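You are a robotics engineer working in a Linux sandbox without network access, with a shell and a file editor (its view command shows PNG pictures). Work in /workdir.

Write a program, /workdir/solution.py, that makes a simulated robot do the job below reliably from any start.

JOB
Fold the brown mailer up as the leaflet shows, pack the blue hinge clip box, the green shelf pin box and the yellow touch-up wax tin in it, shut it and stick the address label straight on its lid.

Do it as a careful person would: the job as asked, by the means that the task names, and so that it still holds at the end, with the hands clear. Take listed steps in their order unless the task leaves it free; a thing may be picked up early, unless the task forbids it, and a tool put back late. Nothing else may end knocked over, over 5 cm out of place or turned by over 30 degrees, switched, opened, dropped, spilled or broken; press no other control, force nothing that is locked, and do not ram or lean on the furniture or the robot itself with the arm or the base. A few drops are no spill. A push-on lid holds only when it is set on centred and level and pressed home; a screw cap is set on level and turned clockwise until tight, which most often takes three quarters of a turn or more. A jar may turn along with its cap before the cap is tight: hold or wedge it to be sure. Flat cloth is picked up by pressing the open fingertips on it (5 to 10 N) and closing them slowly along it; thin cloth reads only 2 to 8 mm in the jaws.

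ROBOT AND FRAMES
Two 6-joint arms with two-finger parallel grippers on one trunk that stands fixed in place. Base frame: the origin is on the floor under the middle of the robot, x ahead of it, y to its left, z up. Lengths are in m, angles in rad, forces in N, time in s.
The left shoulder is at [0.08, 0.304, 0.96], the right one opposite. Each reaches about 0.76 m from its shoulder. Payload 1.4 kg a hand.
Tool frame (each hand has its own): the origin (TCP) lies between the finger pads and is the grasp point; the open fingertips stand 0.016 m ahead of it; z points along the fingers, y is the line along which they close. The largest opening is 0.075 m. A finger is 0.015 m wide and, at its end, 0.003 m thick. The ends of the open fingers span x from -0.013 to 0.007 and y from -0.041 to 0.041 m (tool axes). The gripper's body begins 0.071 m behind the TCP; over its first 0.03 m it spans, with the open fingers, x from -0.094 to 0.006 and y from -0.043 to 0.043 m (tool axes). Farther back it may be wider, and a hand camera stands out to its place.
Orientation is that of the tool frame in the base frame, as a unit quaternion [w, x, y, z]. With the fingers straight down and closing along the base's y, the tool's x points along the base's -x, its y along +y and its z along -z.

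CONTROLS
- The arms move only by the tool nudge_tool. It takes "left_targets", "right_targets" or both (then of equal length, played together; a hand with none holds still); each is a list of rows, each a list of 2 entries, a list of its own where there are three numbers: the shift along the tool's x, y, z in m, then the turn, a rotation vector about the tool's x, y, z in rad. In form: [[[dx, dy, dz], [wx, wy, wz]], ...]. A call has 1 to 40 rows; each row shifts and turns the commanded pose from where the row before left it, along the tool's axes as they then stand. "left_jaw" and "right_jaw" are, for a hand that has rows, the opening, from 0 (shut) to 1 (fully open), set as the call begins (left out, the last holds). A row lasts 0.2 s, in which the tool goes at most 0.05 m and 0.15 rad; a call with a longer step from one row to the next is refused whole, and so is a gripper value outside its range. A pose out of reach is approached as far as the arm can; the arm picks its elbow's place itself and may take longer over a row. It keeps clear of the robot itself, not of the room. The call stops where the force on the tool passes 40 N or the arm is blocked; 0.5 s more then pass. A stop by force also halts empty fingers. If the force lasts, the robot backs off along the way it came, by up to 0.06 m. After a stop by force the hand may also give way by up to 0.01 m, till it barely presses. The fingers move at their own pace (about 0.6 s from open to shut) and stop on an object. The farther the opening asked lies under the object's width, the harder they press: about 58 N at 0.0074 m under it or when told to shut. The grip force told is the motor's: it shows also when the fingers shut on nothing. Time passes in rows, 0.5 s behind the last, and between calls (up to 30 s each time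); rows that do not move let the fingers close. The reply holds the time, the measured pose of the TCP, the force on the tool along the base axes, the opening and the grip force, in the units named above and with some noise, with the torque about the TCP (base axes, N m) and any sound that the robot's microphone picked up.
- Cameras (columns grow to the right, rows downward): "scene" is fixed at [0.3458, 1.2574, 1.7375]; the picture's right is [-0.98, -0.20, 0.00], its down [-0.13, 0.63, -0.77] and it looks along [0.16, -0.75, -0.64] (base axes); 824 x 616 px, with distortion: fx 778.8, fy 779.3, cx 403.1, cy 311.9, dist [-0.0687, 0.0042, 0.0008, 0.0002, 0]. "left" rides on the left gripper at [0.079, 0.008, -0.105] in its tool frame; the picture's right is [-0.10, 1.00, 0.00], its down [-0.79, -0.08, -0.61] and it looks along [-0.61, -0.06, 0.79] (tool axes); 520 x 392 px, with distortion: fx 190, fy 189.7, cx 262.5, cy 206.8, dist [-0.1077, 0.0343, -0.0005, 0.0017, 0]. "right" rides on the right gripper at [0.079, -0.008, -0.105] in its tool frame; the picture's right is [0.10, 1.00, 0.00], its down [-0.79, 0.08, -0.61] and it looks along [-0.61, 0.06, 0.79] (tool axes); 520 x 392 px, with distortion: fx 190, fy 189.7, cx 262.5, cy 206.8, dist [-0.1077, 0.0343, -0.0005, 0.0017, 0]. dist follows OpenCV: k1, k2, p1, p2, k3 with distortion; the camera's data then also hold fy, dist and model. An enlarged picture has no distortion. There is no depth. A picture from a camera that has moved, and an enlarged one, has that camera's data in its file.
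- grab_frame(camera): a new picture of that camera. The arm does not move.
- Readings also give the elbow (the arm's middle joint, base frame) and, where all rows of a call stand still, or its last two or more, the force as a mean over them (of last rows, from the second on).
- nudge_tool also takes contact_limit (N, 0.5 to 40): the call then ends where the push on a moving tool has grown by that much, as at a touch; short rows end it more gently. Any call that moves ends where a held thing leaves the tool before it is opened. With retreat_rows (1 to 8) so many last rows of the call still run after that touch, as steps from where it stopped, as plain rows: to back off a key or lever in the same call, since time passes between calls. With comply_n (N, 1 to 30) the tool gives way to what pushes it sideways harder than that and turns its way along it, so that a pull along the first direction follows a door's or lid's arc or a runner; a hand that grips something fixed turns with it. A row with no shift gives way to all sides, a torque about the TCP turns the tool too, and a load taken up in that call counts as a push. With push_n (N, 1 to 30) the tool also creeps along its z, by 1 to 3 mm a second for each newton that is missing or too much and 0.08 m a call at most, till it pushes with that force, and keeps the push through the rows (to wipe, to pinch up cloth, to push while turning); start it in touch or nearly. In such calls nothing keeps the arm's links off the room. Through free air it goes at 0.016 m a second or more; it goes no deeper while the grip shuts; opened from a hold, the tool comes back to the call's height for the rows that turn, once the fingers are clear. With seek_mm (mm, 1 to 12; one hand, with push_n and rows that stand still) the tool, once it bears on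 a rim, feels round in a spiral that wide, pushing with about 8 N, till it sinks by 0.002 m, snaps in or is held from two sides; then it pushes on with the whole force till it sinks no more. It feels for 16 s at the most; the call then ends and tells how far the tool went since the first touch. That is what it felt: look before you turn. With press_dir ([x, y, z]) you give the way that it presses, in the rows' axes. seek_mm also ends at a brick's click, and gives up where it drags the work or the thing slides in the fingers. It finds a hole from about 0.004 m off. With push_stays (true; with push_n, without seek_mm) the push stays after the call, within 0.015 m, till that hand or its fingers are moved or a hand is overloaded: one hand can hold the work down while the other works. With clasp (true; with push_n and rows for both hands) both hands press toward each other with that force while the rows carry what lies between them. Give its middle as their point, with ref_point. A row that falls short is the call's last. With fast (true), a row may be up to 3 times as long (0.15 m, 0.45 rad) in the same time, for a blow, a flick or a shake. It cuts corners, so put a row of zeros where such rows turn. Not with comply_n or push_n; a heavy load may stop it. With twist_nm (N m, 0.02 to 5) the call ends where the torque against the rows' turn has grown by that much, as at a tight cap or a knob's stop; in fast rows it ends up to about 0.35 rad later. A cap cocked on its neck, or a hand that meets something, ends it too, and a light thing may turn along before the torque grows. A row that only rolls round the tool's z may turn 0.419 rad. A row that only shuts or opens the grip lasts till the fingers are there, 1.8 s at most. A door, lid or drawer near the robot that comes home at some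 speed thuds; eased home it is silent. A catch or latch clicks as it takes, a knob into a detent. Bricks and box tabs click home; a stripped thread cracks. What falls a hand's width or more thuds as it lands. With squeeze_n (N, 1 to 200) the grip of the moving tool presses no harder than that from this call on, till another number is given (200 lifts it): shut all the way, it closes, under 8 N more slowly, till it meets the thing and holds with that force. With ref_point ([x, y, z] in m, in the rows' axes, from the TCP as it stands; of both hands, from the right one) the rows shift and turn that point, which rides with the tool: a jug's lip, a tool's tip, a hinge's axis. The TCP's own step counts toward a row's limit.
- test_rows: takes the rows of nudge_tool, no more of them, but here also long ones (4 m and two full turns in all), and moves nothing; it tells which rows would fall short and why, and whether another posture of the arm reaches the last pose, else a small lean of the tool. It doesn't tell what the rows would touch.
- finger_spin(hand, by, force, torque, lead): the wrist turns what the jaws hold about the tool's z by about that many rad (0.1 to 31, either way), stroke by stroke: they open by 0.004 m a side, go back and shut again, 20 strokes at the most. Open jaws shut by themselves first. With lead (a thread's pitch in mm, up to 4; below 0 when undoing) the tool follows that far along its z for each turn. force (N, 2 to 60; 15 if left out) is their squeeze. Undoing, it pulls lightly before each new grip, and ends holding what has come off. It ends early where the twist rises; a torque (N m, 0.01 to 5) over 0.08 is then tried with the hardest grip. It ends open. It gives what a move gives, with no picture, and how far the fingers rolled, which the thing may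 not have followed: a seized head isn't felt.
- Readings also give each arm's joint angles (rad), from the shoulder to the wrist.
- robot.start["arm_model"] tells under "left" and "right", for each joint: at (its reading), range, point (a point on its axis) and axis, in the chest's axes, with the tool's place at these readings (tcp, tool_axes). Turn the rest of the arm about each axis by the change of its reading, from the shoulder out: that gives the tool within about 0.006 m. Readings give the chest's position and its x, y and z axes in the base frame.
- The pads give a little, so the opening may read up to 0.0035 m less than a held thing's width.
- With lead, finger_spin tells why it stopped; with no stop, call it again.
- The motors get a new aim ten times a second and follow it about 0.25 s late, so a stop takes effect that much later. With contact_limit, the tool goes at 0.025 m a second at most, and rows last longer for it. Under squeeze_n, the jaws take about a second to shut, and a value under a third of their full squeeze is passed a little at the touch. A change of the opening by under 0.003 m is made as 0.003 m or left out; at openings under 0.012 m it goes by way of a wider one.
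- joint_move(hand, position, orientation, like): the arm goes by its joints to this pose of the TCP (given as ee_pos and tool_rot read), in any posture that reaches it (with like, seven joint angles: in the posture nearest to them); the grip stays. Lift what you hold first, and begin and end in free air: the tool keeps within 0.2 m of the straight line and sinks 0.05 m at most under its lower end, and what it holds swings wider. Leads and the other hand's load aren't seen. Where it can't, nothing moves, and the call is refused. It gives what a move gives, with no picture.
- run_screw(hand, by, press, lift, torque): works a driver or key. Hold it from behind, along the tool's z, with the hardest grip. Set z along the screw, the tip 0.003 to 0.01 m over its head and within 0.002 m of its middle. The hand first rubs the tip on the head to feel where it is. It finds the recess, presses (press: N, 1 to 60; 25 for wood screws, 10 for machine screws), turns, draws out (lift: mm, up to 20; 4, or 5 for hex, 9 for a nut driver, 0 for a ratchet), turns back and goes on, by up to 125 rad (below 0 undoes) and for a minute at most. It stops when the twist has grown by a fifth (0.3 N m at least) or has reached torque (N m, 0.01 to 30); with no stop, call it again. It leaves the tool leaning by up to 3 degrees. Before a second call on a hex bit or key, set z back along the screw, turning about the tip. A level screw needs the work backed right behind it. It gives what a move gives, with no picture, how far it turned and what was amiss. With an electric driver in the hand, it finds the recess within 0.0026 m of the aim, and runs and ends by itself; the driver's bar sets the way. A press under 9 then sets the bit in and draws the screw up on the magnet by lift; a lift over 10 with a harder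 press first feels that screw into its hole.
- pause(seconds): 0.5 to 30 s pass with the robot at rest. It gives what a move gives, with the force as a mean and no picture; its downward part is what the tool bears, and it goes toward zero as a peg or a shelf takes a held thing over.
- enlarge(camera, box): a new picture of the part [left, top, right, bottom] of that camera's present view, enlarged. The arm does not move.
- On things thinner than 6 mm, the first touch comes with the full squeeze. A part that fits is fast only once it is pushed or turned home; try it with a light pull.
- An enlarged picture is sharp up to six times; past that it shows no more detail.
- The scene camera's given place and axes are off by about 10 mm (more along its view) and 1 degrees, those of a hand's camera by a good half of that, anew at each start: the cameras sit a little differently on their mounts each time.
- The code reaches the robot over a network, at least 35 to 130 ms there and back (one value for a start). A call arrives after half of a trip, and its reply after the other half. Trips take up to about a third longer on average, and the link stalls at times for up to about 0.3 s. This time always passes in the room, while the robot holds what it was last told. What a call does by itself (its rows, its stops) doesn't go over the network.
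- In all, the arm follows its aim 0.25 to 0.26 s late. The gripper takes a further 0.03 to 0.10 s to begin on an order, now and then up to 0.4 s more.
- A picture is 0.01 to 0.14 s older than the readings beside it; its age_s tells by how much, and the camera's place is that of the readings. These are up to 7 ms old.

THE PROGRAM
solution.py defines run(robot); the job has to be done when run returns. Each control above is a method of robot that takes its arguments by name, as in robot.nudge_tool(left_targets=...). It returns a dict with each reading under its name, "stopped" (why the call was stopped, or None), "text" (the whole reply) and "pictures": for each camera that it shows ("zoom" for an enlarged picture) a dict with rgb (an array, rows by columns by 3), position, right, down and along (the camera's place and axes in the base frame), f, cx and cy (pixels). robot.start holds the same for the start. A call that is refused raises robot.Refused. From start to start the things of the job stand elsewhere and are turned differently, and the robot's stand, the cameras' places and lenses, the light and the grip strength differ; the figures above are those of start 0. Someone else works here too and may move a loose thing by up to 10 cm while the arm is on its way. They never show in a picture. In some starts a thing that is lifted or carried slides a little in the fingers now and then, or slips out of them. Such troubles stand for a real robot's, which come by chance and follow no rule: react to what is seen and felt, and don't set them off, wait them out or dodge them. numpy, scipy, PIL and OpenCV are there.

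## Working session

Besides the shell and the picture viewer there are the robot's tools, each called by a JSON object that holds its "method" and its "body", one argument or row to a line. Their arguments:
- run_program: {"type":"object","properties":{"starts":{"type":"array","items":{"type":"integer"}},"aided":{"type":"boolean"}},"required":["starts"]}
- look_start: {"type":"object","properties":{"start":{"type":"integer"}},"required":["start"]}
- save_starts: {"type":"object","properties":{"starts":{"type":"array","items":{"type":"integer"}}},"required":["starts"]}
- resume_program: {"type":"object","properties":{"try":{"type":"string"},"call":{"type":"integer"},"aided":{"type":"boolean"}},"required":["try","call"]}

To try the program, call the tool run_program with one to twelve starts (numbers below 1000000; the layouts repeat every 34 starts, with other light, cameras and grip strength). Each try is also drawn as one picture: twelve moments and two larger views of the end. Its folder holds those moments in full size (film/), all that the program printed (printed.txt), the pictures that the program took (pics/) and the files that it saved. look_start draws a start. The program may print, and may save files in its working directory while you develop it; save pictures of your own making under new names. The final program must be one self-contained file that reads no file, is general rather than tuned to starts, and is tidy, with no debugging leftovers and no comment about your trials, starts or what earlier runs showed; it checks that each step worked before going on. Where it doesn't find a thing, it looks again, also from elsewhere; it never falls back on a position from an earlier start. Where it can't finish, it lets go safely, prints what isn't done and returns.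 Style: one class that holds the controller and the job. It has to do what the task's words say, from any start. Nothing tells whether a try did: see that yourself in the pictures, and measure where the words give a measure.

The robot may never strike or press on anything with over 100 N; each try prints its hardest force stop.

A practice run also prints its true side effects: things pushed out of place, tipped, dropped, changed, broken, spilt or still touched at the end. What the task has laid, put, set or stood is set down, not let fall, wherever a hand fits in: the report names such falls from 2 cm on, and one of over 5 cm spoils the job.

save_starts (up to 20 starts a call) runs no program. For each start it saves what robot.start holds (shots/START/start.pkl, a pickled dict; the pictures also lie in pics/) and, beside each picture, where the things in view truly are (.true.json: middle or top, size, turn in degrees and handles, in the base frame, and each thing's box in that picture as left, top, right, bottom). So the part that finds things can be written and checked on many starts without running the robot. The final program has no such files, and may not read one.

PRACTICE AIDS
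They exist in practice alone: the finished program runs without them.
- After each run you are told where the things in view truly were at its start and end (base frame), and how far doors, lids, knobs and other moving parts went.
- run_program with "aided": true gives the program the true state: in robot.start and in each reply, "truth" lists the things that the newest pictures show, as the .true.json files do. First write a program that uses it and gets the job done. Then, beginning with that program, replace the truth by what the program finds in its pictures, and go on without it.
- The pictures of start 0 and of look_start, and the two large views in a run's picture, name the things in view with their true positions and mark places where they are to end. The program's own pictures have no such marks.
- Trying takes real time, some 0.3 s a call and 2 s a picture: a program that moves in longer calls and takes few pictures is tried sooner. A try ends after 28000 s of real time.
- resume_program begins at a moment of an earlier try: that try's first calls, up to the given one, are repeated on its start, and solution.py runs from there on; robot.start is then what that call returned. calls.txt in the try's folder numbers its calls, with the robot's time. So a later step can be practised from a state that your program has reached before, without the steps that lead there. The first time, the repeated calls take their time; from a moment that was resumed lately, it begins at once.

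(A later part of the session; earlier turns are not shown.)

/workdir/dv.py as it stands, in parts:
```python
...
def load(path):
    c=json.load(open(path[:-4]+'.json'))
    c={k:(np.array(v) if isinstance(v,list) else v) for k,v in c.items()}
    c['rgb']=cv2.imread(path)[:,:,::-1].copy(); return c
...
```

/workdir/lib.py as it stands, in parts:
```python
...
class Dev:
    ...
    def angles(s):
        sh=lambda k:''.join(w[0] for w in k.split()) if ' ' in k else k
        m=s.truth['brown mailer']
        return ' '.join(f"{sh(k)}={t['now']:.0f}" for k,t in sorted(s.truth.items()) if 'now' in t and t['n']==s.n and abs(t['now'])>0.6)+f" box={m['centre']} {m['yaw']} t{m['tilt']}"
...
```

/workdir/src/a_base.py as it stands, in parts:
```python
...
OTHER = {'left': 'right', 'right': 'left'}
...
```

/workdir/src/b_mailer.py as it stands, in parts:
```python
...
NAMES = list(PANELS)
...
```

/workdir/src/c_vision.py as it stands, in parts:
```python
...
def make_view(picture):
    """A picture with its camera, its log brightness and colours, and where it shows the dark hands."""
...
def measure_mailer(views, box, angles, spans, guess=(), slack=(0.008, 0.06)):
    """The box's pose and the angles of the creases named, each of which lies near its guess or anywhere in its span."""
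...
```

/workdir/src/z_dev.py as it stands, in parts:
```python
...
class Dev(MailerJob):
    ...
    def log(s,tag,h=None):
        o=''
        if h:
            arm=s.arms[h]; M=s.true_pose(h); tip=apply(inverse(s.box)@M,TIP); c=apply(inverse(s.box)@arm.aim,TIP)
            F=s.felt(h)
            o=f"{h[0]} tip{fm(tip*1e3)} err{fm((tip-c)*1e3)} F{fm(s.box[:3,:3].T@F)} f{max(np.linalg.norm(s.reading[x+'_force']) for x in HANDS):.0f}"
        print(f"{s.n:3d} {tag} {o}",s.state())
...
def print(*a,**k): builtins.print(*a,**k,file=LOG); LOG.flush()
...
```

```bash
cd /workdir && grep -n -B3 -A2 "40 N" runs/093_start18/log.txt | cut -c1-260; echo; awk '/== shut/{p=1} p' runs/093_start7/log.txt | cut -c1-260 | head -50; echo; for s in 2 14; do grep -B2 -A1 "out of reach" runs/093_start$s/log.txt | cut -c1-260; done
```

```text
170-     off [-0 1 1] trim [0 0 0]
171-459 around l tip[-429 243 6] err[0 -1 -1] F[-0 -0 0] f2  dbox[9 -2 -1]
172-460 width 0.0467 l tip[-429 243 6] err[-0 -1 -2] F[-0 -0 0] f3  dbox[9 -2 -1]
173:   !! 463 stopped in row 4 (left hand): the force on the tool passed its limit at 40 N (the readings are from after the stop); the commanded pose is now the measured one
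174-467 yellow true [611 452 748] -64 tilt0 err [-9 17] 79 inbox [-395 177 8] 25 
175-471 yellow true [611 452 748] -64 tilt0 err [-10 19] 77 inbox [-395 177 8] 25 

== shut call 638 t=1139
638 grip (-1, 0, 50) -62   dbox[-6 15 0]
641 track 0.71 n509  |  dbox[-7 15 0]
   !! 642 right hand out of reach, approached as far as the arm can: row 6 (row 6: the arm would meet the other arm; short by 0.01 m and 0.017 rad)
   !! 643 right hand out of reach, approached as far as the arm can: row 1 (row 1: the arm would meet the other arm; short by 0.011 m and 0.017 rad)
643 dragged l tip[-77 -0 76] err[-6 14 8] F[6 -4 -46] f9  dbox[-6 7 7]
643 dragged r tip[77 -0 75] err[0 0 0] F[0 -0 0] f9  dbox[-6 7 7]
649 track 0.71 n466  |  dbox[-7 13 1]
   !! 650 right hand out of reach, approached as far as the arm can: row 7 (row 7: the arm would meet the other arm; short by 0.01 m and 0.017 rad)
   !! 651 right hand out of reach, approached as far as the arm can: row 1 (row 1: the arm would meet the other arm; short by 0.016 m and 0.017 rad)
651 dragged l tip[-78 0 73] err[-6 14 7] F[6 -4 -43] f7  dbox[-7 7 5]
651 dragged r tip[78 0 81] err[0 0 0] F[-0 -0 -0] f7  dbox[-7 7 5]
657 track 0.71 n465  |  dbox[-7 13 0]
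   !! 658 right hand out of reach, approached as far as the arm can: row 7 (row 7: the arm would meet the other arm; short by 0.007 m and 0.017 rad)
   !! 659 right hand out of reach, approached as far as the arm can: row 1 (row 1: the arm would meet the other arm; short by 0.017 m and 0.017 rad)
659 dragged l tip[-77 0 78] err[-6 14 8] F[6 -4 -46] f11  dbox[-5 4 5]
659 dragged r tip[77 -0 79] err[0 0 0] F[-0 -0 0] f11  dbox[-5 4 5]
665 track 0.71 n481  |  dbox[-7 13 0]
   !! 666 right hand out of reach, approached as far as the arm can: row 7 (row 7: the arm would meet the other arm; short by 0.008 m and 0.017 rad)
   !! 667 right hand out of reach, approached as far as the arm can: row 1 (row 1: the arm would meet the other arm; short by 0.013 m and 0.017 rad)
667 dragged l tip[-78 0 73] err[-6 14 7] F[6 -4 -42] f7  dbox[-5 5 6]
667 dragged r tip[78 0 76] err[0 0 0] F[0 -0 1] f7  dbox[-5 5 6]
673 track 0.71 n467  |  dbox[-6 13 1]
   !! 675 right hand out of reach, approached as far as the arm can: row 4 (row 4: the arm would meet the other arm; short by 0.012 m and 0.017 rad)
675 dragged l tip[-77 -0 65] err[-6 14 7] F[5 -5 -41] f8  dbox[-6 6 6]
675 dragged r tip[77 -0 59] err[0 0 0] F[-0 0 -0] f8  dbox[-6 6 6]
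681 track 0.71 n496  |  dbox[-9 14 1]
685 dragged l tip[-78 -0 59] err[-4 -6 -1] F[0 -2 -8] f12 riw=102 dbox[-1 22 -8]
685 dragged r tip[78 -0 59] err[2 2 -1] F[-1 5 -10] f12  dbox[-1 22 -8]
689 track 0.73 n508  |  dbox[0 15 -0]
693 label 0.45 [-9 -8 0] 0   dbox[0 15 -0]
693 label err [12 22 0] 0
696 around r tip[244 -199 79] err[0 0 -0] F[-0 1 -0] f4  dbox[0 15 -0]
697 shut 0.0002 r tip[246 -194 86] err[2 5 7] F[-1 4 -5] f6  dbox[0 15 -0]
700 left 0.01 0.00 0.0   dbox[0 15 -0]
== held call 700 t=1219
701 track 0.73 n261  |  dbox[4 17 1]
703 track 0.73 n268  |  dbox[4 16 1]
704 above label [19 18 99] yaw1 tilt44 [72 127] l[-207 -21 180] r[19 -24 124]  dbox[4 16 1]
705 touch label [18 22 85] yaw1 tilt36 [61 109] l[-207 -22 180] r[19 -24 106]  dbox[4 16 1]
706 laid label [19 12 68] yaw0 tilt2 [60 77] l[-207 -22 180] r[19 -39 74]  dbox[4 16 1]
708 held label [19 12 68] yaw0 tilt2 [60 76] l[13 10 66] r[19 -39 74]  dbox[4 16 1]
709 open label [18 11 65] yaw1 tilt2 [60 71] l[12 10 66] r[19 -39 74]  dbox[5 16 -0]
710 off label [18 10 60] yaw1 tilt2 [58 62] l[12 10 66] r[20 -80 101]  dbox[5 16 -0]
715 dabbed label [18 10 60] yaw1 tilt2 [58 62] l[10 -48 67] r[203 -34 179]  dbox[5 16 -0]
718 dabbed label [18 10 60] yaw0 tilt2 [58 62] l[14 13 68] r[203 -38 179]  dbox[5 16 1]
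722 track 0.71 n512  |  dbox[3 15 0]
724 end 0.21 [-0 11 0] 2 label [18 10 60] yaw0 tilt2 [58 62] l[-217 -14 179] r[203 -38 179]  dbox[3 15 0]

64 green true [227 308 748] 73 tilt0 err [-3 -2] -89 inbox [-218 -279 8] -2 
66 green true [227 308 748] 73 tilt0 err [-5 -1] -89 inbox [-218 -279 8] -2 
   !! 68 left hand out of reach, approached as far as the arm can: row 15 (row 15: the arm would meet the robot's body; short by 0.026 m and 0.0 rad)
71 green true [538 409 748] 74 tilt0 err [-5 4] -90 inbox [-396 -5 8] -1 
 84 shut 0.0024 l tip[-114 86 20] err[-1 0 -2] F[0 -0 -0] f20 lbe=42 dbox[-1 10 0]
 89 dwelt l tip[-124 68 27] err[-2 7 1] F[1 -1 -5] f18 bw=101 lbe=-14 lw=-58 lid=14 dbox[3 14 -2]
   !! 91 left hand out of reach, approached as far as the arm can: row 1 (row 1: the arm can't take that pose from this posture; short by 0.0 m and 0.052 rad)
 95 track 0.62 n277 bw:52 lbe:0 | bw=53 lbe=3 lw=-32 dbox[-1 9 0]
```

```bash
cd /workdir && grep -E "^ *[0-9]+ (plan|label|leaflet)" runs/093_start21/log.txt | head -5; awk '/== room/{p=1} /== dragged/{p=0} p' runs/093_start21/log.txt | cut -c1-150 | head -70
```

```text
 25 label 0.71 [361 -352 815] -74   dbox[-10 1 1]
 29 leaflet 0.63 [651 344] -94   dbox[-10 1 1]
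 29 plan [318 -32 -125] [395 -60 -62] [415 -20 -88] [420 120 -86] [440 -20 -88]   dbox[-10 1 1]
835 label 0.41 [3 -2 0] 0   dbox[-6 10 0]
835 label err [-8 13 0] 0
== room call 58 t=74
 61 track 0.63 n632  |  dbox[-10 2 1]
 63 dragged l tip[-98 -21 4] err[3 -3 1] F[4 -2 -11] f13  dbox[-8 -9 -15]
 63 dragged r tip[98 21 3] err[4 -3 -0] F[-0 5 -9] f13  dbox[-8 -9 -15]
 66 track 0.60 n673  |  dbox[-9 6 1]
 70 dragged l tip[-95 20 4] err[3 -14 1] F[0 -2 -7] f15  dbox[-27 -7 -29]
 70 dragged r tip[95 -20 3] err[1 1 -0] F[3 7 -10] f15  dbox[-27 -7 -29]
 73 track 0.18 n685  |  dbox[-28 -7 -29]
 77 track 0.60 n495  |  dbox[-8 6 1]
 80 track 0.62 n612  |  dbox[-8 6 1]
 84 dragged l tip[-91 24 4] err[7 -15 1] F[-0 -2 -6] f15  dbox[-26 0 -26]
 84 dragged r tip[91 -24 3] err[-3 -7 -0] F[3 7 -9] f15  dbox[-26 0 -26]
 87 track 0.21 n696  |  dbox[-26 0 -26]
 91 track 0.60 n484  |  dbox[-8 7 1]
 94 track 0.62 n613  |  dbox[-8 7 1]
 98 dragged l tip[-94 25 4] err[4 -6 1] F[-0 -4 -7] f13  dbox[-26 -6 -25]
 98 dragged r tip[94 -25 3] err[0 -2 0] F[3 7 -10] f13  dbox[-26 -6 -25]
101 track 0.22 n701  |  dbox[-26 -6 -25]
105 track 0.59 n492  |  dbox[-7 6 1]
108 track 0.62 n611  |  dbox[-7 6 1]
112 dragged l tip[-94 26 4] err[4 -7 1] F[1 -5 -8] f15  dbox[-24 -4 -24]
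112 dragged r tip[94 -26 3] err[-2 -5 0] F[3 7 -11] f15  dbox[-24 -4 -24]
115 track 0.23 n700  |  dbox[-24 -3 -24]
119 track 0.60 n487  |  dbox[-7 7 1]
122 track 0.62 n612  |  dbox[-7 7 0]
126 dragged l tip[-92 26 4] err[5 -13 1] F[0 -5 -7] f13  dbox[-24 3 -25]
126 dragged r tip[92 -26 3] err[-1 -5 0] F[4 7 -12] f13  dbox[-24 3 -25]
129 track 0.21 n681  |  dbox[-24 3 -25]
133 track 0.60 n480  |  dbox[-7 6 1]
136 track 0.62 n608  |  dbox[-6 6 1]
140 dragged l tip[-94 27 4] err[3 -1 1] F[0 -5 -8] f13  dbox[-22 -0 -21]
140 dragged r tip[94 -27 3] err[-3 -8 0] F[4 7 -11] f13  dbox[-22 -0 -21]
143 track 0.45 n712  |  dbox[-22 4 -21]
147 track 0.60 n479  |  dbox[-8 7 1]
150 track 0.62 n612  |  dbox[-7 7 1]
154 dragged l tip[-94 27 4] err[3 -7 1] F[-0 -5 -7] f11  dbox[-23 5 -25]
154 dragged r tip[94 -27 3] err[1 -0 0] F[4 6 -11] f11  dbox[-23 5 -25]
157 track 0.21 n690  |  dbox[-23 5 -25]
161 track 0.59 n478  |  dbox[-7 6 1]
164 track 0.62 n611  |  dbox[-6 6 1]
167 dragged l tip[-96 28 4] err[3 -3 1] F[-0 -6 -8] f13  dbox[-24 3 -23]
167 dragged r tip[96 -28 3] err[3 1 0] F[4 6 -11] f13  dbox[-24 3 -23]
170 track 0.22 n691  |  dbox[-24 2 -23]
174 track 0.59 n481  |  dbox[-7 6 1]
177 track 0.62 n613  |  dbox[-7 6 1]
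181 dragged l tip[-93 28 4] err[2 -3 1] F[0 -5 -7] f13  dbox[-20 6 -20]
181 dragged r tip[93 -28 3] err[-5 -9 0] F[4 7 -11] f13  dbox[-20 6 -20]
184 track 0.59 n710  |  dbox[-8 8 0]
187 track 0.62 n620  |  dbox[-7 7 0]
```

```bash
cd /workdir && sed -n 155,200p runs/093_start18/log.txt | cut -c1-200; grep -E "leaflet|plan" runs/093_start18/log.txt; ls runs/093_start21 | head -30; cat runs/093_start21/printed.txt | head -20; ls runs/093_start21/film; cat mont.py
```

```text
438 track 0.62 n228  |  dbox[11 -1 -2]
     off [3 2 4] trim [0 0 0]
     off [-0 1 1] trim [2 2 3]
     off [-1 -1 0] trim [2 2 3]
     off [-1 0 -1] trim [2 2 3]
     off [-1 1 -0] trim [2 2 3]
443 down l tip[-24 22 15] err[-1 -2 -2] F[0 1 0] f2  dbox[11 -1 -2]
444 set l tip[-25 40 11] err[-2 -1 -1] F[0 0 1] f5  dbox[11 -1 -2]
448 track 0.63 n314  |  dbox[9 -2 -1]
448 inside 0.82   dbox[9 -2 -1]
448 green true [473 83 751] 91 tilt0 err [163 315] 77 inbox [-28 33 11] 0 
453 yellow true [679 478 748] -63 tilt0 err [-9 16] 37 inbox [-420 245 8] 26 
455 yellow true [679 478 748] -63 tilt0 err [-9 20] -90 inbox [-420 245 8] 26 
457 yellow true [679 478 748] -63 tilt0 err [-10 20] 75 inbox [-420 245 8] 26 
     off [0 -1 -1] trim [0 0 0]
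     off [-0 1 1] trim [0 0 0]
459 around l tip[-429 243 6] err[0 -1 -1] F[-0 -0 0] f2  dbox[9 -2 -1]
460 width 0.0467 l tip[-429 243 6] err[-0 -1 -2] F[-0 -0 0] f3  dbox[9 -2 -1]
   !! 463 stopped in row 4 (left hand): the force on the tool passed its limit at 40 N (the readings are from after the stop); the commanded pose is now the measured one
467 yellow true [611 452 748] -64 tilt0 err [-9 17] 79 inbox [-395 177 8] 25 
471 yellow true [611 452 748] -64 tilt0 err [-10 19] 77 inbox [-395 177 8] 25 
473 yellow true [611 452 748] -64 tilt0 err [-10 18] 54 inbox [-395 177 8] 25 
475 yellow true [611 452 748] -64 tilt0 err [-9 15] 65 inbox [-395 177 8] 25 
     off [-1 0 -1] trim [0 0 0]
     off [-1 1 -0] trim [0 0 0]
477 around l tip[-399 174 8] err[1 -1 0] F[0 -0 0] f2  dbox[9 -2 -1]
478 width 0.0467 l tip[-398 173 5] err[2 -2 -3] F[0 -0 1] f1  dbox[9 -2 -1]
482 track 0.71 n563  |  dbox[11 -3 -2]
484 track 0.69 n288  |  dbox[10 -1 -2]
     off [1 6 4] trim [0 0 0]
     off [-0 -2 -0] trim [1 4 3]
     off [-2 -0 -0] trim [0 3 3]
     off [-1 1 -1] trim [0 3 3]
     off [-1 1 -2] trim [0 3 3]
     off [1 -0 1] trim [-0 4 2]
     off [1 -0 0] trim [-0 4 2]
491 down l tip[-27 -18 14] err[-1 -3 -2] F[-0 -0 2] f2  dbox[10 -1 -2]
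492 set l tip[-29 -13 9] err[-3 -5 -2] F[-0 -0 2] f3  dbox[10 -1 -2]
496 track 0.62 n294  |  dbox[9 -2 -1]
496 inside 0.18   dbox[9 -2 -1]
496 yellow true [424 84 751] -79 tilt0 err [178 383] 80 inbox [-30 -16 11] 10 
507 yellow true [424 84 751] -79 tilt0 err [3 5] 86 inbox [-30 -16 11] 10 
== packed call 507 t=898
512 track 0.74 n499 lw:-31 rw:-7 lid:1 |  dbox[10 -5 -1]
519 pinched l tip[-109 64 119] err[-1 -6 -1] F[0 1 0] f15 lw=-7 dbox[11 -3 -2]
520 turned l tip[-84 30 119] err[2 -3 -2] F[-1 -0 1] f15 lw=91 dbox[11 -3 -2]
 29 leaflet 0.70 [881 391] -82   dbox[10 -2 -2]
 29 plan [453 116 -78] [415 70 -82] [415 70 -82] [420 250 -82] [440 60 -88]   dbox[10 -2 -2]
calls.txt
ck_dragged.pkl
ck_ears.pkl
ck_flaps.pkl
ck_held.pkl
ck_packed.pkl
ck_room.pkl
ck_rside.pkl
ck_shut.pkl
ck_sides.pkl
ck_walls.pkl
ck_wings.pkl
film
film.png
log.txt
p004_left.pkl
p004_left.png
p005_right.pkl
p005_right.png
p007_left.pkl
p007_left.png
p008_right.pkl
p008_right.png
p010_left.pkl
p010_left.png
p011_right.pkl
p011_right.png
p013_left.pkl
p013_left.png
p014_right.pkl
ok 870
00_0s.png
01_40s.png
02_93s.png
03_154s.png
04_243s.png
05_346s.png
06_558s.png
07_768s.png
08_946s.png
09_1108s.png
10_1363s.png
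11_1573s.png
import sys,cv2,numpy as np
def mont(files,out,cols=3,w=520,labels=True):
    ims=[]
    for f in files:
        im=cv2.imread(f) if isinstance(f,str) else f
        h=int(im.shape[0]*w/im.shape[1]); im=cv2.resize(im,(w,h),interpolation=cv2.INTER_AREA if w<im.shape[1] else cv2.INTER_CUBIC)
        if labels and isinstance(f,str):
            p=f.split('/'); t=(p[-3] if len(p)>2 else '')+'/'+p[-1][:-4]
            cv2.putText(im,t,(3,14),0,0.45,(0,0,0),3); cv2.putText(im,t,(3,14),0,0.45,(0,255,255),1)
        ims.append(im)
    H=max(i.shape[0] for i in ims); rows=(len(ims)+cols-1)//cols
    o=np.zeros((rows*H,cols*w,3),np.uint8)
    for k,i in enumerate(ims): o[k//cols*H:k//cols*H+i.shape[0],k%cols*w:(k%cols+1)*w]=i
    cv2.imwrite(out,o)
if __name__=='__main__':
    mont(sys.argv[4:],sys.argv[1],int(sys.argv[2]),int(sys.argv[3]))
```

```bash
cd /workdir && sed -n 455,468p runs/093_start18/calls.txt | cut -c1-200; ls runs/093_start18/p4[56]*png; python3 mont.py /tmp/a.png 3 520 runs/093_start18/p453_left.png runs/093_start18/p457_left.png runs/093_start18/p467_left.png runs/093_start18/film/08*.png runs/093_start21/film/02*.png runs/093_start21/film/03*.png
```

```text
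455 832.7 s grab_frame
456 834.3 s nudge_tool
457 834.4 s grab_frame
458 835.8 s nudge_tool
459 837.0 s nudge_tool
460 841.2 s nudge_tool
461 842.2 s nudge_tool
462 843.7 s nudge_tool
463 845.0 s nudge_tool
464 845.8 s nudge_tool
465 847.1 s nudge_tool
466 848.3 s nudge_tool
467 848.3 s grab_frame
468 849.4 s nudge_tool
runs/093_start18/p450_left.png
runs/093_start18/p451_left.png
runs/093_start18/p453_left.png
runs/093_start18/p455_left.png
runs/093_start18/p457_left.png
runs/093_start18/p467_left.png
```

View /tmp/a.png

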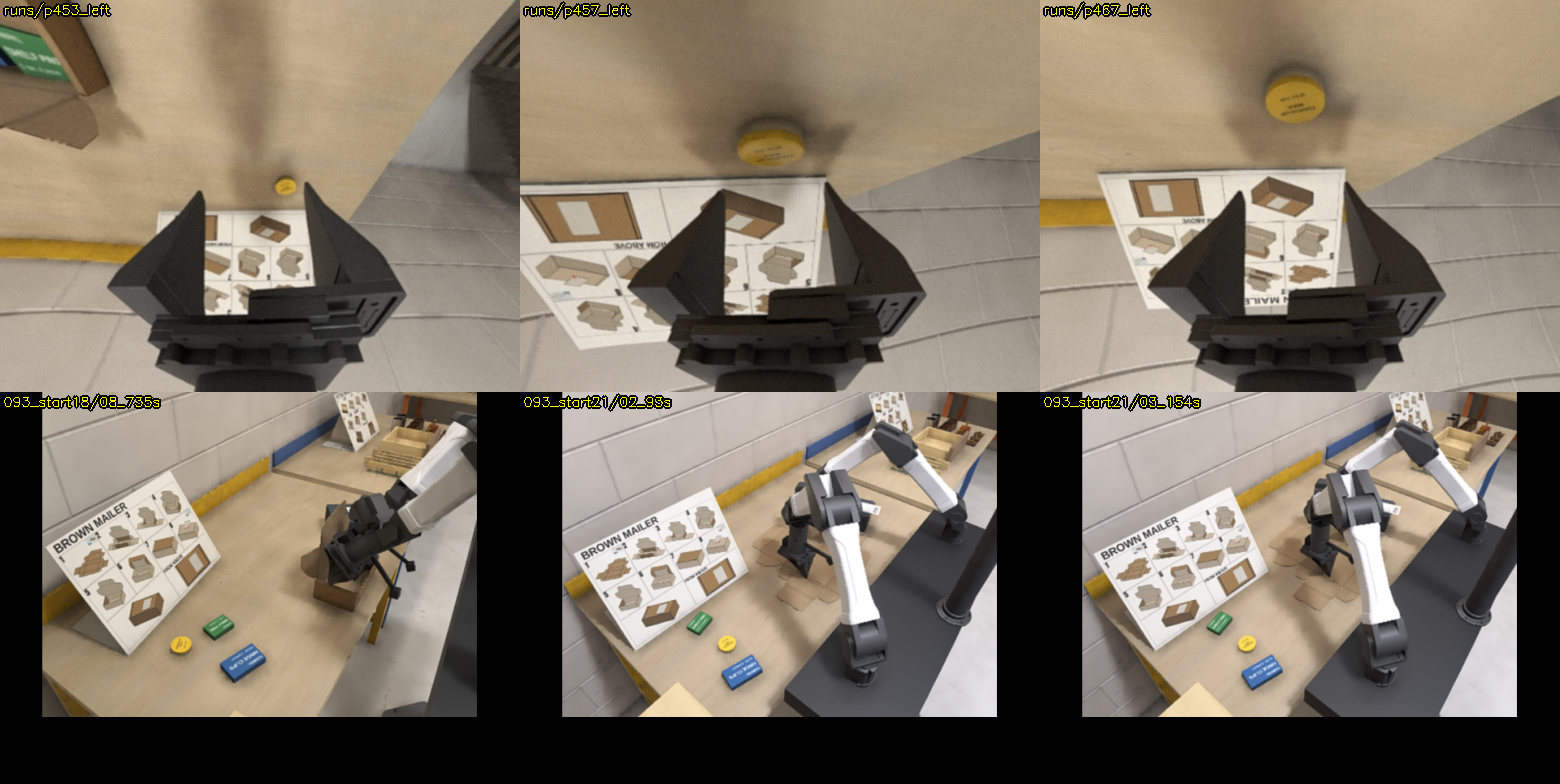

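```bash
cd /workdir && python3 - <<'E'
import pickle,glob
last=None
for f in sorted(glob.glob('runs/093_start21/p*.pkl')):
    d=pickle.load(open(f,'rb')); m=d['truth'].get('brown mailer')
    if m and 55<d['n']<620:
        v=(round(m['centre'][0]*1e3),round(m['centre'][1]*1e3),round(m['yaw']))
        if v!=last: print(d['n'],v,end='; '); last=v
E
echo; ls runs/093_start21/p0[789]*png runs/093_start21/p1[01]*png | tr '\n' ' '; python3 mont.py /tmp/a.png 2 780 runs/093_start21/p076_left.png runs/093_start21/p077_right.png runs/093_start21/p079_left.png runs/093_start21/p080_right.png
```

```text
58 (324, -24, -124); 65 (362, -50, -94); 72 (370, -45, -87); 86 (374, -44, -87); 100 (375, -44, -86); 114 (376, -44, -86); 128 (379, -43, -85); 142 (385, -41, -85); 156 (386, -41, -85); 169 (385, -41, -84); 183 (386, -41, -84); 218 (385, -41, -84); 232 (385, -38, -84); 244 (385, -38, -83); 250 (377, -43, -83); 256 (415, -16, -85); 288 (413, -17, -84); 300 (415, -16, -85); 314 (416, -16, -85); 323 (417, -16, -86); 340 (422, 123, -86); 370 (422, 124, -86); 421 (423, 124, -86); 430 (424, 126, -85); 439 (427, 129, -83); 453 (431, 132, -81); 466 (432, 133, -80); 479 (434, 135, -78); 492 (435, 135, -78); 509 (435, 137, -77); 525 (423, 112, -86); 562 (423, 111, -85); 579 (441, -3, -87); 601 (441, -4, -87); 614 (442, -1, -87); 
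runs/093_start21/p072_left.png runs/093_start21/p073_right.png runs/093_start21/p076_left.png runs/093_start21/p077_right.png runs/093_start21/p079_left.png runs/093_start21/p080_right.png runs/093_start21/p086_left.png runs/093_start21/p087_right.png runs/093_start21/p090_left.png runs/093_start21/p091_right.png runs/093_start21/p093_left.png runs/093_start21/p094_right.png runs/093_start21/p100_left.png runs/093_start21/p101_right.png runs/093_start21/p104_left.png runs/093_start21/p105_right.png runs/093_start21/p107_left.png runs/093_start21/p108_right.png runs/093_start21/p114_left.png runs/093_start21/p115_right.png runs/093_start21/p118_left.png runs/093_start21/p119_right.png 
```

View /tmp/a.png

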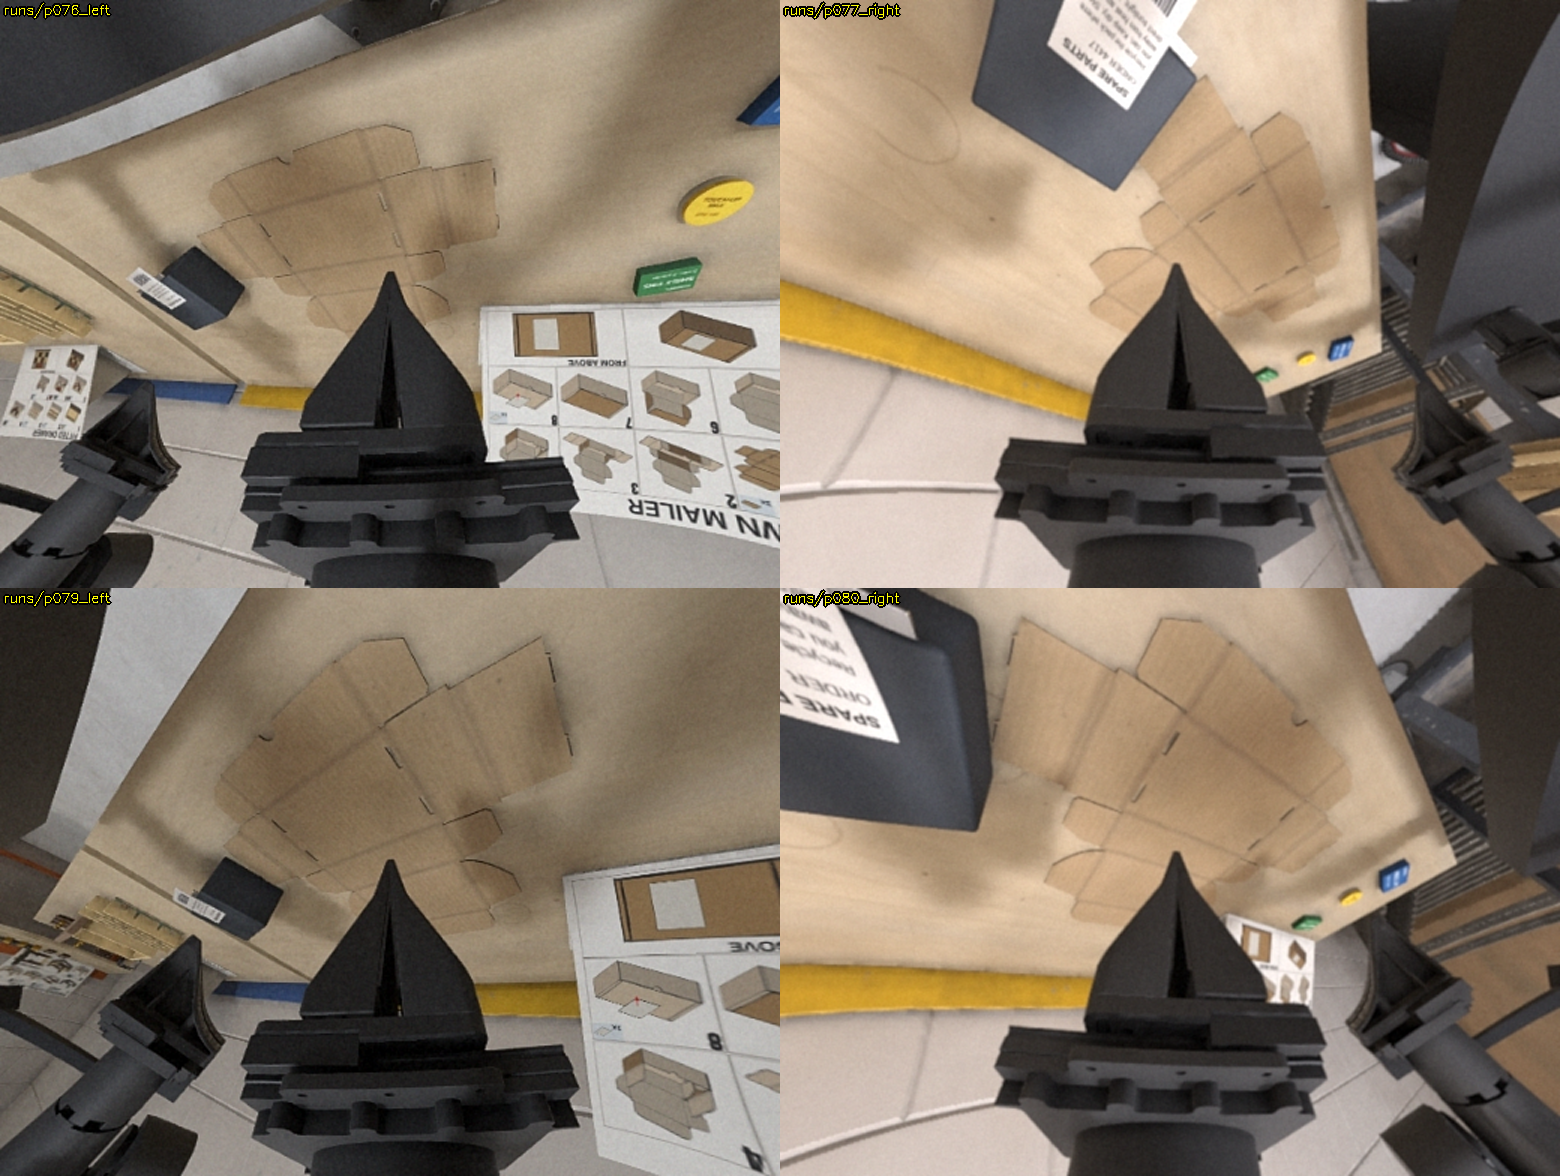

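```bash
cd /workdir && awk '/== ears/{p=1} /== rside/{p=0} p' runs/093_start21/log.txt | cut -c1-170
```

```text
== ears call 377 t=721
378 track 0.63 n318 rw:40 bw:86 |  dbox[-8 6 1]
388 track 0.61 n256 rw:41 bw:81 | bw=83 dbox[-6 7 0]
396 track 0.62 n248 rw:59 bw:67 | bw=79 dbox[-5 6 0]
407 rim [62.5  1.5] r tip[205 -0 6] err[3 -0 1] F[-9 0 -3] f22 bw=70 dbox[-5 6 0]
408 lifted [33.6 53.4] r tip[176 -0 57] err[4 -0 -3] F[-7 -0 -3] f22 riw=44 rwt=16 dbox[-5 6 0]
410 left r tip[210 -0 64] err[1 -0 -1] F[-0 0 0] f23 riw=20 rwt=3 dbox[-5 6 0]
413 around r tip[182 -22 31] err[3 -2 -3] F[-0 -0 -0] f22 rwt=4 dbox[-5 6 0]
414 shut 0.0218 r tip[186 -21 38] err[2 -1 -0] F[-1 1 -0] f22 riw=27 row=6 rwt=8 dbox[-5 6 0]
416 dwelt 0.0026 r tip[101 -22 102] err[2 -2 3] F[-2 0 -0] f22 rfe=89 riw=6 row=87 rwt=0 dbox[-5 7 0]
421 recog 0.63 n210 row:49 rwt:4 riw:10 | rfe=86 riw=14 row=48 rwt=2 dbox[-9 9 -0]
423 over r tip[113 6 64] err[-5 -1 5] F[-2 1 -1] f21 rfe=90 riw=19 row=90 rwt=6 dbox[-9 9 -0]
425 rolled r tip[66 32 58] err[-9 6 22] F[-3 2 -5] f20 rbe=107 rfe=139 riw=55 row=95 rwt=48 dbox[-9 9 -0]
426 shut 0.0 0.1 r tip[84 53 75] err[-11 27 45] F[-1 0 -7] f22 rbe=100 rfe=110 riw=37 row=93 rwt=44 dbox[-11 10 1]
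430 recog 0.60 n184 row:41 rwt:52 riw:50 | rbe=86 rfe=86 riw=31 row=79 rwt=26 dbox[1 7 0]
432 over r tip[111 4 67] err[-7 -3 8] F[-3 2 -2] f22 rbe=88 rfe=89 row=87 dbox[1 7 0]
434 rolled r tip[75 30 56] err[-0 4 20] F[-4 3 -6] f21 fw=81 rbe=104 rfe=127 riw=69 row=94 rwt=39 dbox[-1 8 1]
435 shut 0.0242 29.2 r tip[87 38 64] err[-8 12 34] F[-2 5 -9] f20 fw=79 rfe=116 riw=104 rwt=10 dbox[-1 10 2]
439 recog 0.61 n186 row:38 rwt:44 riw:41 | rbe=88 rfe=86 riw=52 row=54 rwt=25 dbox[5 8 1]
446 over r tip[109 3 66] err[-9 -4 7] F[-1 0 -0] f21 riw=54 row=79 rwt=27 dbox[6 8 1]
448 rolled r tip[79 29 52] err[3 3 16] F[-4 3 -5] f20 rbe=106 rfe=119 riw=86 row=95 dbox[3 10 3]
449 shut 0.0304 26.9 r tip[89 33 55] err[-5 7 25] F[-1 3 -6] f19 fw=77 rbe=98 rfe=101 riw=118 row=93 rwt=5 dbox[3 12 3]
453 recog 0.54 n235 row:43 rwt:14 riw:18 | rbe=88 rfe=86 riw=62 row=76 rwt=23 dbox[1 10 0]
455 over r tip[110 3 63] err[-8 -4 4] F[-2 1 -1] f20 riw=66 row=73 rwt=25 dbox[1 10 0]
457 rolled r tip[77 22 42] err[2 -4 6] F[-3 2 -4] f18 rbe=101 rfe=105 riw=104 row=94 rwt=20 dbox[0 11 1]
458 shut 0.0289 28.7 r tip[91 26 43] err[-4 0 13] F[-0 2 -3] f19 rbe=89 rfe=90 riw=114 row=90 rwt=29 dbox[-1 12 1]
461 rubbed r tip[89 25 41] err[-10 -1 26] F[5 7 -12] f25 bw=73 rwt=35 dbox[0 12 1]
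466 recog 0.61 n176 row:41 rwt:46 riw:44 | rbe=88 rfe=86 riw=66 row=73 rwt=23 dbox[4 9 -0]
468 over r tip[109 2 64] err[-9 -5 5] F[-1 1 -0] f20 riw=70 row=71 rwt=25 dbox[4 9 -0]
470 rolled r tip[82 21 40] err[6 -5 4] F[-4 2 -3] f20 fw=75 rbe=99 rfe=100 riw=108 row=93 rwt=19 dbox[3 10 1]
471 shut 0.0273 28.8 r tip[95 25 41] err[-0 -1 11] F[-1 3 -4] f19 rbe=90 rfe=90 riw=115 row=90 rwt=33 dbox[2 10 1]
474 rubbed r tip[92 25 39] err[-7 -1 24] F[5 7 -12] f21 bw=75 rwt=39 dbox[2 11 1]
479 recog 0.61 n175 row:39 rwt:46 riw:45 | fw=77 rfe=86 riw=67 row=73 rwt=23 dbox[6 9 1]
481 over r tip[109 1 63] err[-9 -6 4] F[-1 1 -0] f19 riw=70 dbox[6 9 1]
483 rolled r tip[85 19 30] err[9 -7 -6] F[-3 1 -1] f19 rbe=99 rfe=99 riw=102 row=92 rwt=29 dbox[6 9 1]
484 shut 0.0247 29.5 r tip[98 23 31] err[4 -3 1] F[-0 1 -1] f20 rbe=89 rfe=89 riw=117 row=90 rwt=40 dbox[5 10 1]
487 rubbed r tip[96 21 29] err[-3 -5 14] F[6 6 -10] f19 bw=78 rwt=49 dbox[5 10 1]
492 recog 0.60 n178 row:37 rwt:46 riw:45 | fw=79 rfe=86 riw=68 row=78 rwt=25 dbox[10 7 -0]
494 over r tip[112 3 62] err[-6 -4 3] F[-2 2 -1] f19 riw=70 row=73 dbox[10 7 -0]
496 rolled r tip[89 18 28] err[13 -8 -8] F[-3 0 -0] f19 rbe=100 rfe=100 riw=99 row=92 rwt=33 dbox[9 7 -0]
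497 shut 0.0096 28.2 r tip[107 21 26] err[13 -5 -4] F[-1 0 0] f21 rbe=90 rfe=90 riw=124 row=90 rwt=54 dbox[8 7 1]
500 rubbed r tip[108 22 20] err[9 -4 5] F[5 3 -7] f18 bw=81 riw=122 dbox[8 7 1]
501 palm 8 r tip[107 22 20] err[8 -4 7] F[6 4 -11] f20 fw=81 rwt=57 dbox[8 7 1]
502 palm 14 r tip[108 21 17] err[9 -5 4] F[6 4 -15] f25 riw=119 rwt=59 dbox[8 7 1]
503 palm 19 r tip[108 20 12] err[9 -6 -1] F[6 4 -18] f28 riw=115 rwt=63 dbox[8 7 1]
504 palm 22 r tip[108 20 12] err[9 -6 -1] F[6 4 -20] f31 riw=113 rwt=65 dbox[8 7 1]
509 recog 0.56 n194 row:26 rwt:51 riw:50 | rfe=86 riw=72 row=86 rwt=36 dbox[20 5 1]
515 track 0.58 n496  | row=54 dbox[10 6 1]
520 slid l tip[-47 -61 34] err[-2 -2 -2] F[0 -1 3] f4 fw=88 dbox[8 2 0]
526 track 0.58 n481  |  dbox[1 8 0]
533 rim [14.6  6.3] r tip[158 -1 13] err[-45 -1 8] F[-1 0 -1] f21  dbox[1 8 0]
537 around r tip[180 -25 32] err[1 -5 -3] F[-0 0 0] f20  dbox[1 8 0]
538 shut 0.0224 r tip[184 -21 39] err[0 -1 0] F[-0 0 0] f20  dbox[1 8 0]
540 dwelt 0.0 r tip[81 -21 103] err[-18 -1 4] F[0 0 0] f21  dbox[1 8 0]
545 recog 0.49 n213 row:51 rwt:9 riw:13 |  dbox[-4 10 0]
547 over r tip[112 2 63] err[-6 -5 4] F[-3 2 -2] f20 row=60 dbox[-4 10 0]
549 rolled r tip[78 15 28] err[2 -11 -8] F[-2 0 0] f21 fw=87 rfe=90 riw=91 row=90 rwt=44 dbox[-4 10 0]
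550 shut 0.0086 39.5 r tip[98 20 25] err[3 -6 -5] F[0 0 0] f20 riw=122 rwt=58 dbox[-4 10 1]
553 rubbed r tip[99 19 19] err[0 -7 4] F[6 4 -8] f19 riw=120 rwt=60 dbox[-3 10 1]
554 palm 8 r tip[99 19 18] err[0 -7 5] F[6 5 -11] f19 riw=117 rwt=63 dbox[-3 10 1]
555 palm 14 r tip[99 18 16] err[0 -8 3] F[7 5 -15] f24 riw=113 rwt=67 dbox[-3 10 1]
556 palm 19 r tip[99 17 12] err[0 -9 -1] F[7 4 -17] f26 bw=82 riw=109 rwt=71 dbox[-3 10 1]
   !! 557 heard: click, click
557 palm 22 r tip[98 17 10] err[-1 -9 -3] F[7 4 -19] f29 riw=100 rwt=80 dbox[-3 10 1]
562 recog 0.65 n211 row:89 rwt:80 riw:100 | bw=88 dbox[-7 9 1]
569 track 0.67 n594  |  dbox[-9 5 1]
574 slid l tip[-52 -62 35] err[-7 -4 -1] F[1 -0 2] f5 fw=90 dbox[-16 3 1]
580 track 0.66 n628  |  dbox[-10 5 1]
```

```bash
cd /workdir && python3 - <<'E'
import pickle,glob
last=None
for f in sorted(glob.glob('runs/093_start21/p*.pkl')):
    d=pickle.load(open(f,'rb')); t=d['truth']
    if 180<d['n']<430:
        print(d['n'],d['cam'],{''.join(w[0] for w in k.split()):round(t[k]['now']) for k in ('right wing','left wing','lid','back wall','tuck flap','right back ear') if k in t}, [round(d['angles'][k]) for k in ('right wing','lid','back wall')])
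E
python3 mont.py /tmp/a.png 2 780 runs/093_start21/p378_right.png runs/093_start21/p388_right.png
```

```text
183 left {'rw': 0, 'lw': 0, 'l': 0, 'bw': 0, 'tf': 0, 'rbe': 0} [0, 0, 0]
184 right {'rw': 0, 'lw': 0, 'l': 0, 'bw': 0, 'tf': 0, 'rbe': 0} [0, 0, 0]
186 left {'rw': 0, 'lw': 0, 'l': 0, 'bw': 0, 'tf': 0, 'rbe': 0} [0, 0, 0]
187 right {'rw': 0, 'lw': 0, 'l': 0, 'bw': 0, 'tf': 0, 'rbe': 0} [0, 0, 0]
199 left {'rw': 0, 'lw': 0, 'l': 0, 'bw': 0, 'tf': 0, 'rbe': 0} [0, 0, 0]
218 left {'rw': 0, 'lw': -37, 'l': 14, 'bw': 51, 'tf': 0, 'rbe': 0} [0, 0, 52]
232 left {'rw': 0, 'lw': -32, 'l': 0, 'bw': 86, 'tf': 0, 'rbe': -12} [0, 0, 85]
244 left {'rw': 0, 'lw': -32, 'l': 0, 'bw': 87, 'tf': 0, 'rbe': -14} [0, 0, 85]
250 left {'rw': 0, 'lw': -32, 'l': 0, 'bw': 86, 'tf': 0, 'rbe': -14} [0, 0, 85]
251 right {'rw': 0, 'lw': -32, 'l': 0, 'bw': 86, 'tf': 0, 'rbe': -14} [0, 0, 85]
256 left {'rw': 0, 'lw': -32, 'l': 0, 'bw': 86, 'tf': 0, 'rbe': -14} [0, 0, 85]
257 right {'rw': 0, 'lw': -32, 'l': 0, 'bw': 86, 'tf': 0, 'rbe': -14} [0, 0, 85]
269 left {'rw': 0, 'lw': -32, 'l': 0, 'bw': 82, 'tf': 0, 'rbe': -14} [0, 0, 85]
288 left {'rw': 0, 'lw': -32, 'l': 0, 'bw': 82, 'tf': 0, 'rbe': -14} [0, 0, 85]
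300 left {'rw': 0, 'lw': -32, 'l': 0, 'bw': 82, 'tf': 0, 'rbe': -14} [0, 0, 85]
314 left {'rw': 0, 'lw': -36, 'l': -1, 'bw': 87, 'tf': 0, 'rbe': -14} [0, 0, 85]
323 left {'rw': 0, 'lw': -36, 'l': -1, 'bw': 86, 'tf': 0, 'rbe': -14} [0, 0, 84]
329 left {'rw': 0, 'lw': -36, 'l': -1, 'bw': 86, 'tf': 0, 'rbe': -14} [0, 0, 84]
330 right {'rw': 0, 'lw': -36, 'l': -1, 'bw': 86, 'tf': 0, 'rbe': -14} [0, 0, 84]
340 left {'rw': 0, 'lw': -36, 'l': 0, 'bw': 85, 'tf': 0, 'rbe': -14} [0, 0, 84]
341 right {'rw': 0, 'lw': -36, 'l': 0, 'bw': 85, 'tf': 0, 'rbe': -14} [0, 0, 84]
352 right {'rw': -1, 'lw': -36, 'l': 0, 'bw': 87, 'tf': 0, 'rbe': 155} [0, 0, 84]
361 right {'rw': 0, 'lw': -36, 'l': 0, 'bw': 87, 'tf': 0, 'rbe': 172} [0, 0, 85]
370 right {'rw': 0, 'lw': -36, 'l': 0, 'bw': 87, 'tf': 0, 'rbe': 93} [0, 0, 85]
376 left {'rw': 0, 'lw': -36, 'l': 0, 'bw': 87, 'tf': 0, 'rbe': 93} [0, 0, 85]
377 right {'rw': 0, 'lw': -36, 'l': 0, 'bw': 87, 'tf': 0, 'rbe': 93} [0, 0, 85]
378 right {'rw': 0, 'lw': -36, 'l': 0, 'bw': 87, 'tf': 0, 'rbe': 93} [0, 0, 85]
388 right {'rw': -1, 'lw': -36, 'l': 0, 'bw': 83, 'tf': 0, 'rbe': 93} [40, 0, 86]
396 right {'rw': -1, 'lw': -36, 'l': 0, 'bw': 79, 'tf': 0, 'rbe': 93} [41, 0, 81]
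421 right {'rw': -1, 'lw': -36, 'l': 0, 'bw': 70, 'tf': 0, 'rbe': 93} [59, 0, 67]
```

View /tmp/a.png

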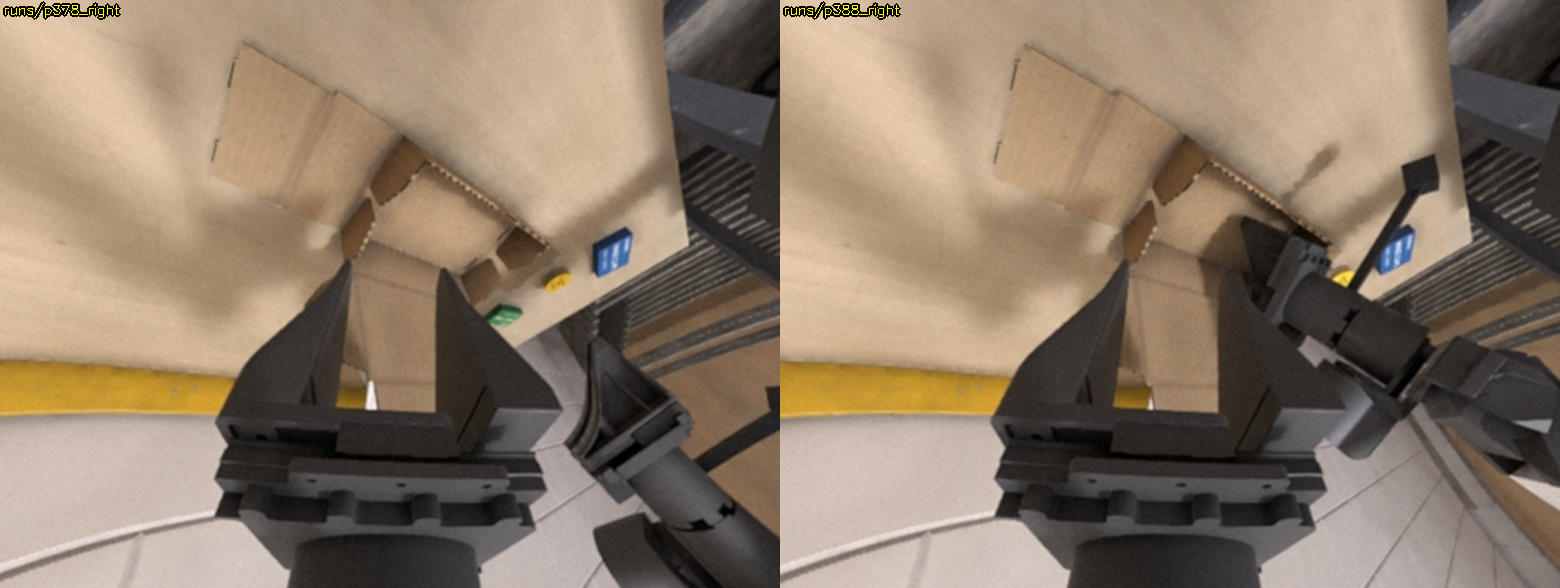

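```bash
cd /workdir && cat > t30.py <<'E'
import sys,glob,pickle,re
exec(''.join(open(f).read() for f in sorted(glob.glob('src/[a-c]_*.py'))))
def load(f):
    d=pickle.load(open(f,'rb')); d['rgb']=cv2.imread(f[:-3]+'png')[:,:,::-1].copy(); v=make_view(d); v.pose=v.prior=d['prior']; v.d=d; return v
for run in sys.argv[1:]:
  for dd in sorted(glob.glob(f'runs/{run}_*')):
    L=open(dd+'/log.txt').read().split('\n')
    for l in L:
        m=re.match(r' *(\d+) track [\d.]+ n\d+ ([lr])w:(-?\d+) bw:',l)
        if not m: continue
        n=int(m[1]); hand={'l':'left','r':'right'}[m[2]]; name=hand+' wing'
        v=load(f'{dd}/p{n:03d}_{hand}.pkl'); o=glob.glob(f'{dd}/p{n-1:03d}_{OTHER[hand]}.pkl')+glob.glob(f'{dd}/p{n-2:03d}_{OTHER[hand]}.pkl')
        out=''
        if o:
            w=load(o[0])
            for vs in ([v,w],[w]):
                f=measure_mailer(vs,v.d['box'],v.d['angles'],{name:(-45,60),'back wall':(60,95)})
                k=f.panel==NAMES.index(name); out+=f' | {f.angles[name]:4.0f} w{f.weight[k].sum():3.0f} hit{(f.hit*f.weight)[k].sum()/(f.weight[k].sum()+1e-9):.2f}'
        print(dd[5:],n,m[2],'true',round(v.d['truth'][name]['now']),'one',m[3],out)
E
time python3 t30.py 093 092 2>&1 | tail -60
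```

```text
093_start10 300 r true 0 one 7  |    3 w 24 hit0.66 |    1 w  8 hit0.70
093_start10 313 r true -1 one -5 
093_start10 377 l true -36 one -29  |  -28 w 35 hit0.80 |  -32 w 17 hit0.80
093_start12 261 r true 0 one -2  |   -1 w 40 hit0.59 |   -4 w 19 hit0.59
093_start12 328 l true -37 one -32  |  -28 w 35 hit0.76 |  -32 w 17 hit0.76
093_start14 239 r true 0 one 11  |    2 w 34 hit0.68 |    6 w 14 hit0.69
093_start14 252 r true -1 one -10 
093_start14 315 l true -29 one -26  |  -29 w 34 hit0.79 |  -31 w 17 hit0.81
093_start17 317 r true 0 one 13  |    2 w 22 hit0.67 |    2 w  8 hit0.76
093_start17 330 r true -1 one -7 
093_start17 413 l true -31 one -23  |  -29 w 35 hit0.78 |  -31 w 17 hit0.79
093_start18 279 r true 0 one -14  |   -0 w 26 hit0.60 |    6 w  5 hit0.54
093_start18 336 l true -37 one -27  |  -27 w 29 hit0.71 |   46 w 19 hit0.62
093_start19 260 r true 0 one -14  |    2 w 37 hit0.61 |    8 w 16 hit0.63
093_start19 317 l true -30 one -26  |  -27 w 36 hit0.77 |  -31 w 17 hit0.79
093_start2 325 r true 0 one -19  |    2 w 32 hit0.58 |    5 w 11 hit0.58
093_start2 382 l true -34 one -28  |  -28 w 35 hit0.74 |  -31 w 17 hit0.76
093_start20 306 r true 1 one 3  |    5 w 30 hit0.65 |    6 w 10 hit0.66
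093_start20 359 l true -31 one -27  |  -18 w 32 hit0.74 |  -29 w 16 hit0.77
093_start21 378 r true 0 one 40  |   -0 w 35 hit0.58 |   -3 w 19 hit0.63
093_start21 388 r true -1 one 41 
093_start21 396 r true -1 one 59 
093_start21 581 l true -36 one -30  |  -21 w 24 hit0.72 |  -15 w  8 hit0.60
093_start5 268 r true 0 one -14  |   -1 w 38 hit0.60 |    1 w 18 hit0.64
093_start5 321 l true -28 one -15  |  -25 w 32 hit0.78 |  -30 w 17 hit0.76
093_start7 322 r true 1 one -12  |    4 w 36 hit0.58 |    6 w 14 hit0.63
093_start7 400 l true -34 one -27  |  -27 w 37 hit0.76 |  -30 w 17 hit0.78
093_start9 349 r true 1 one 3  |    3 w 44 hit0.68 |    2 w 19 hit0.61
093_start9 440 l true -37 one -33  |  -29 w 36 hit0.78 |  -31 w 17 hit0.82
real	1m2.211s
user	1m2.165s
sys	0m0.127s
```

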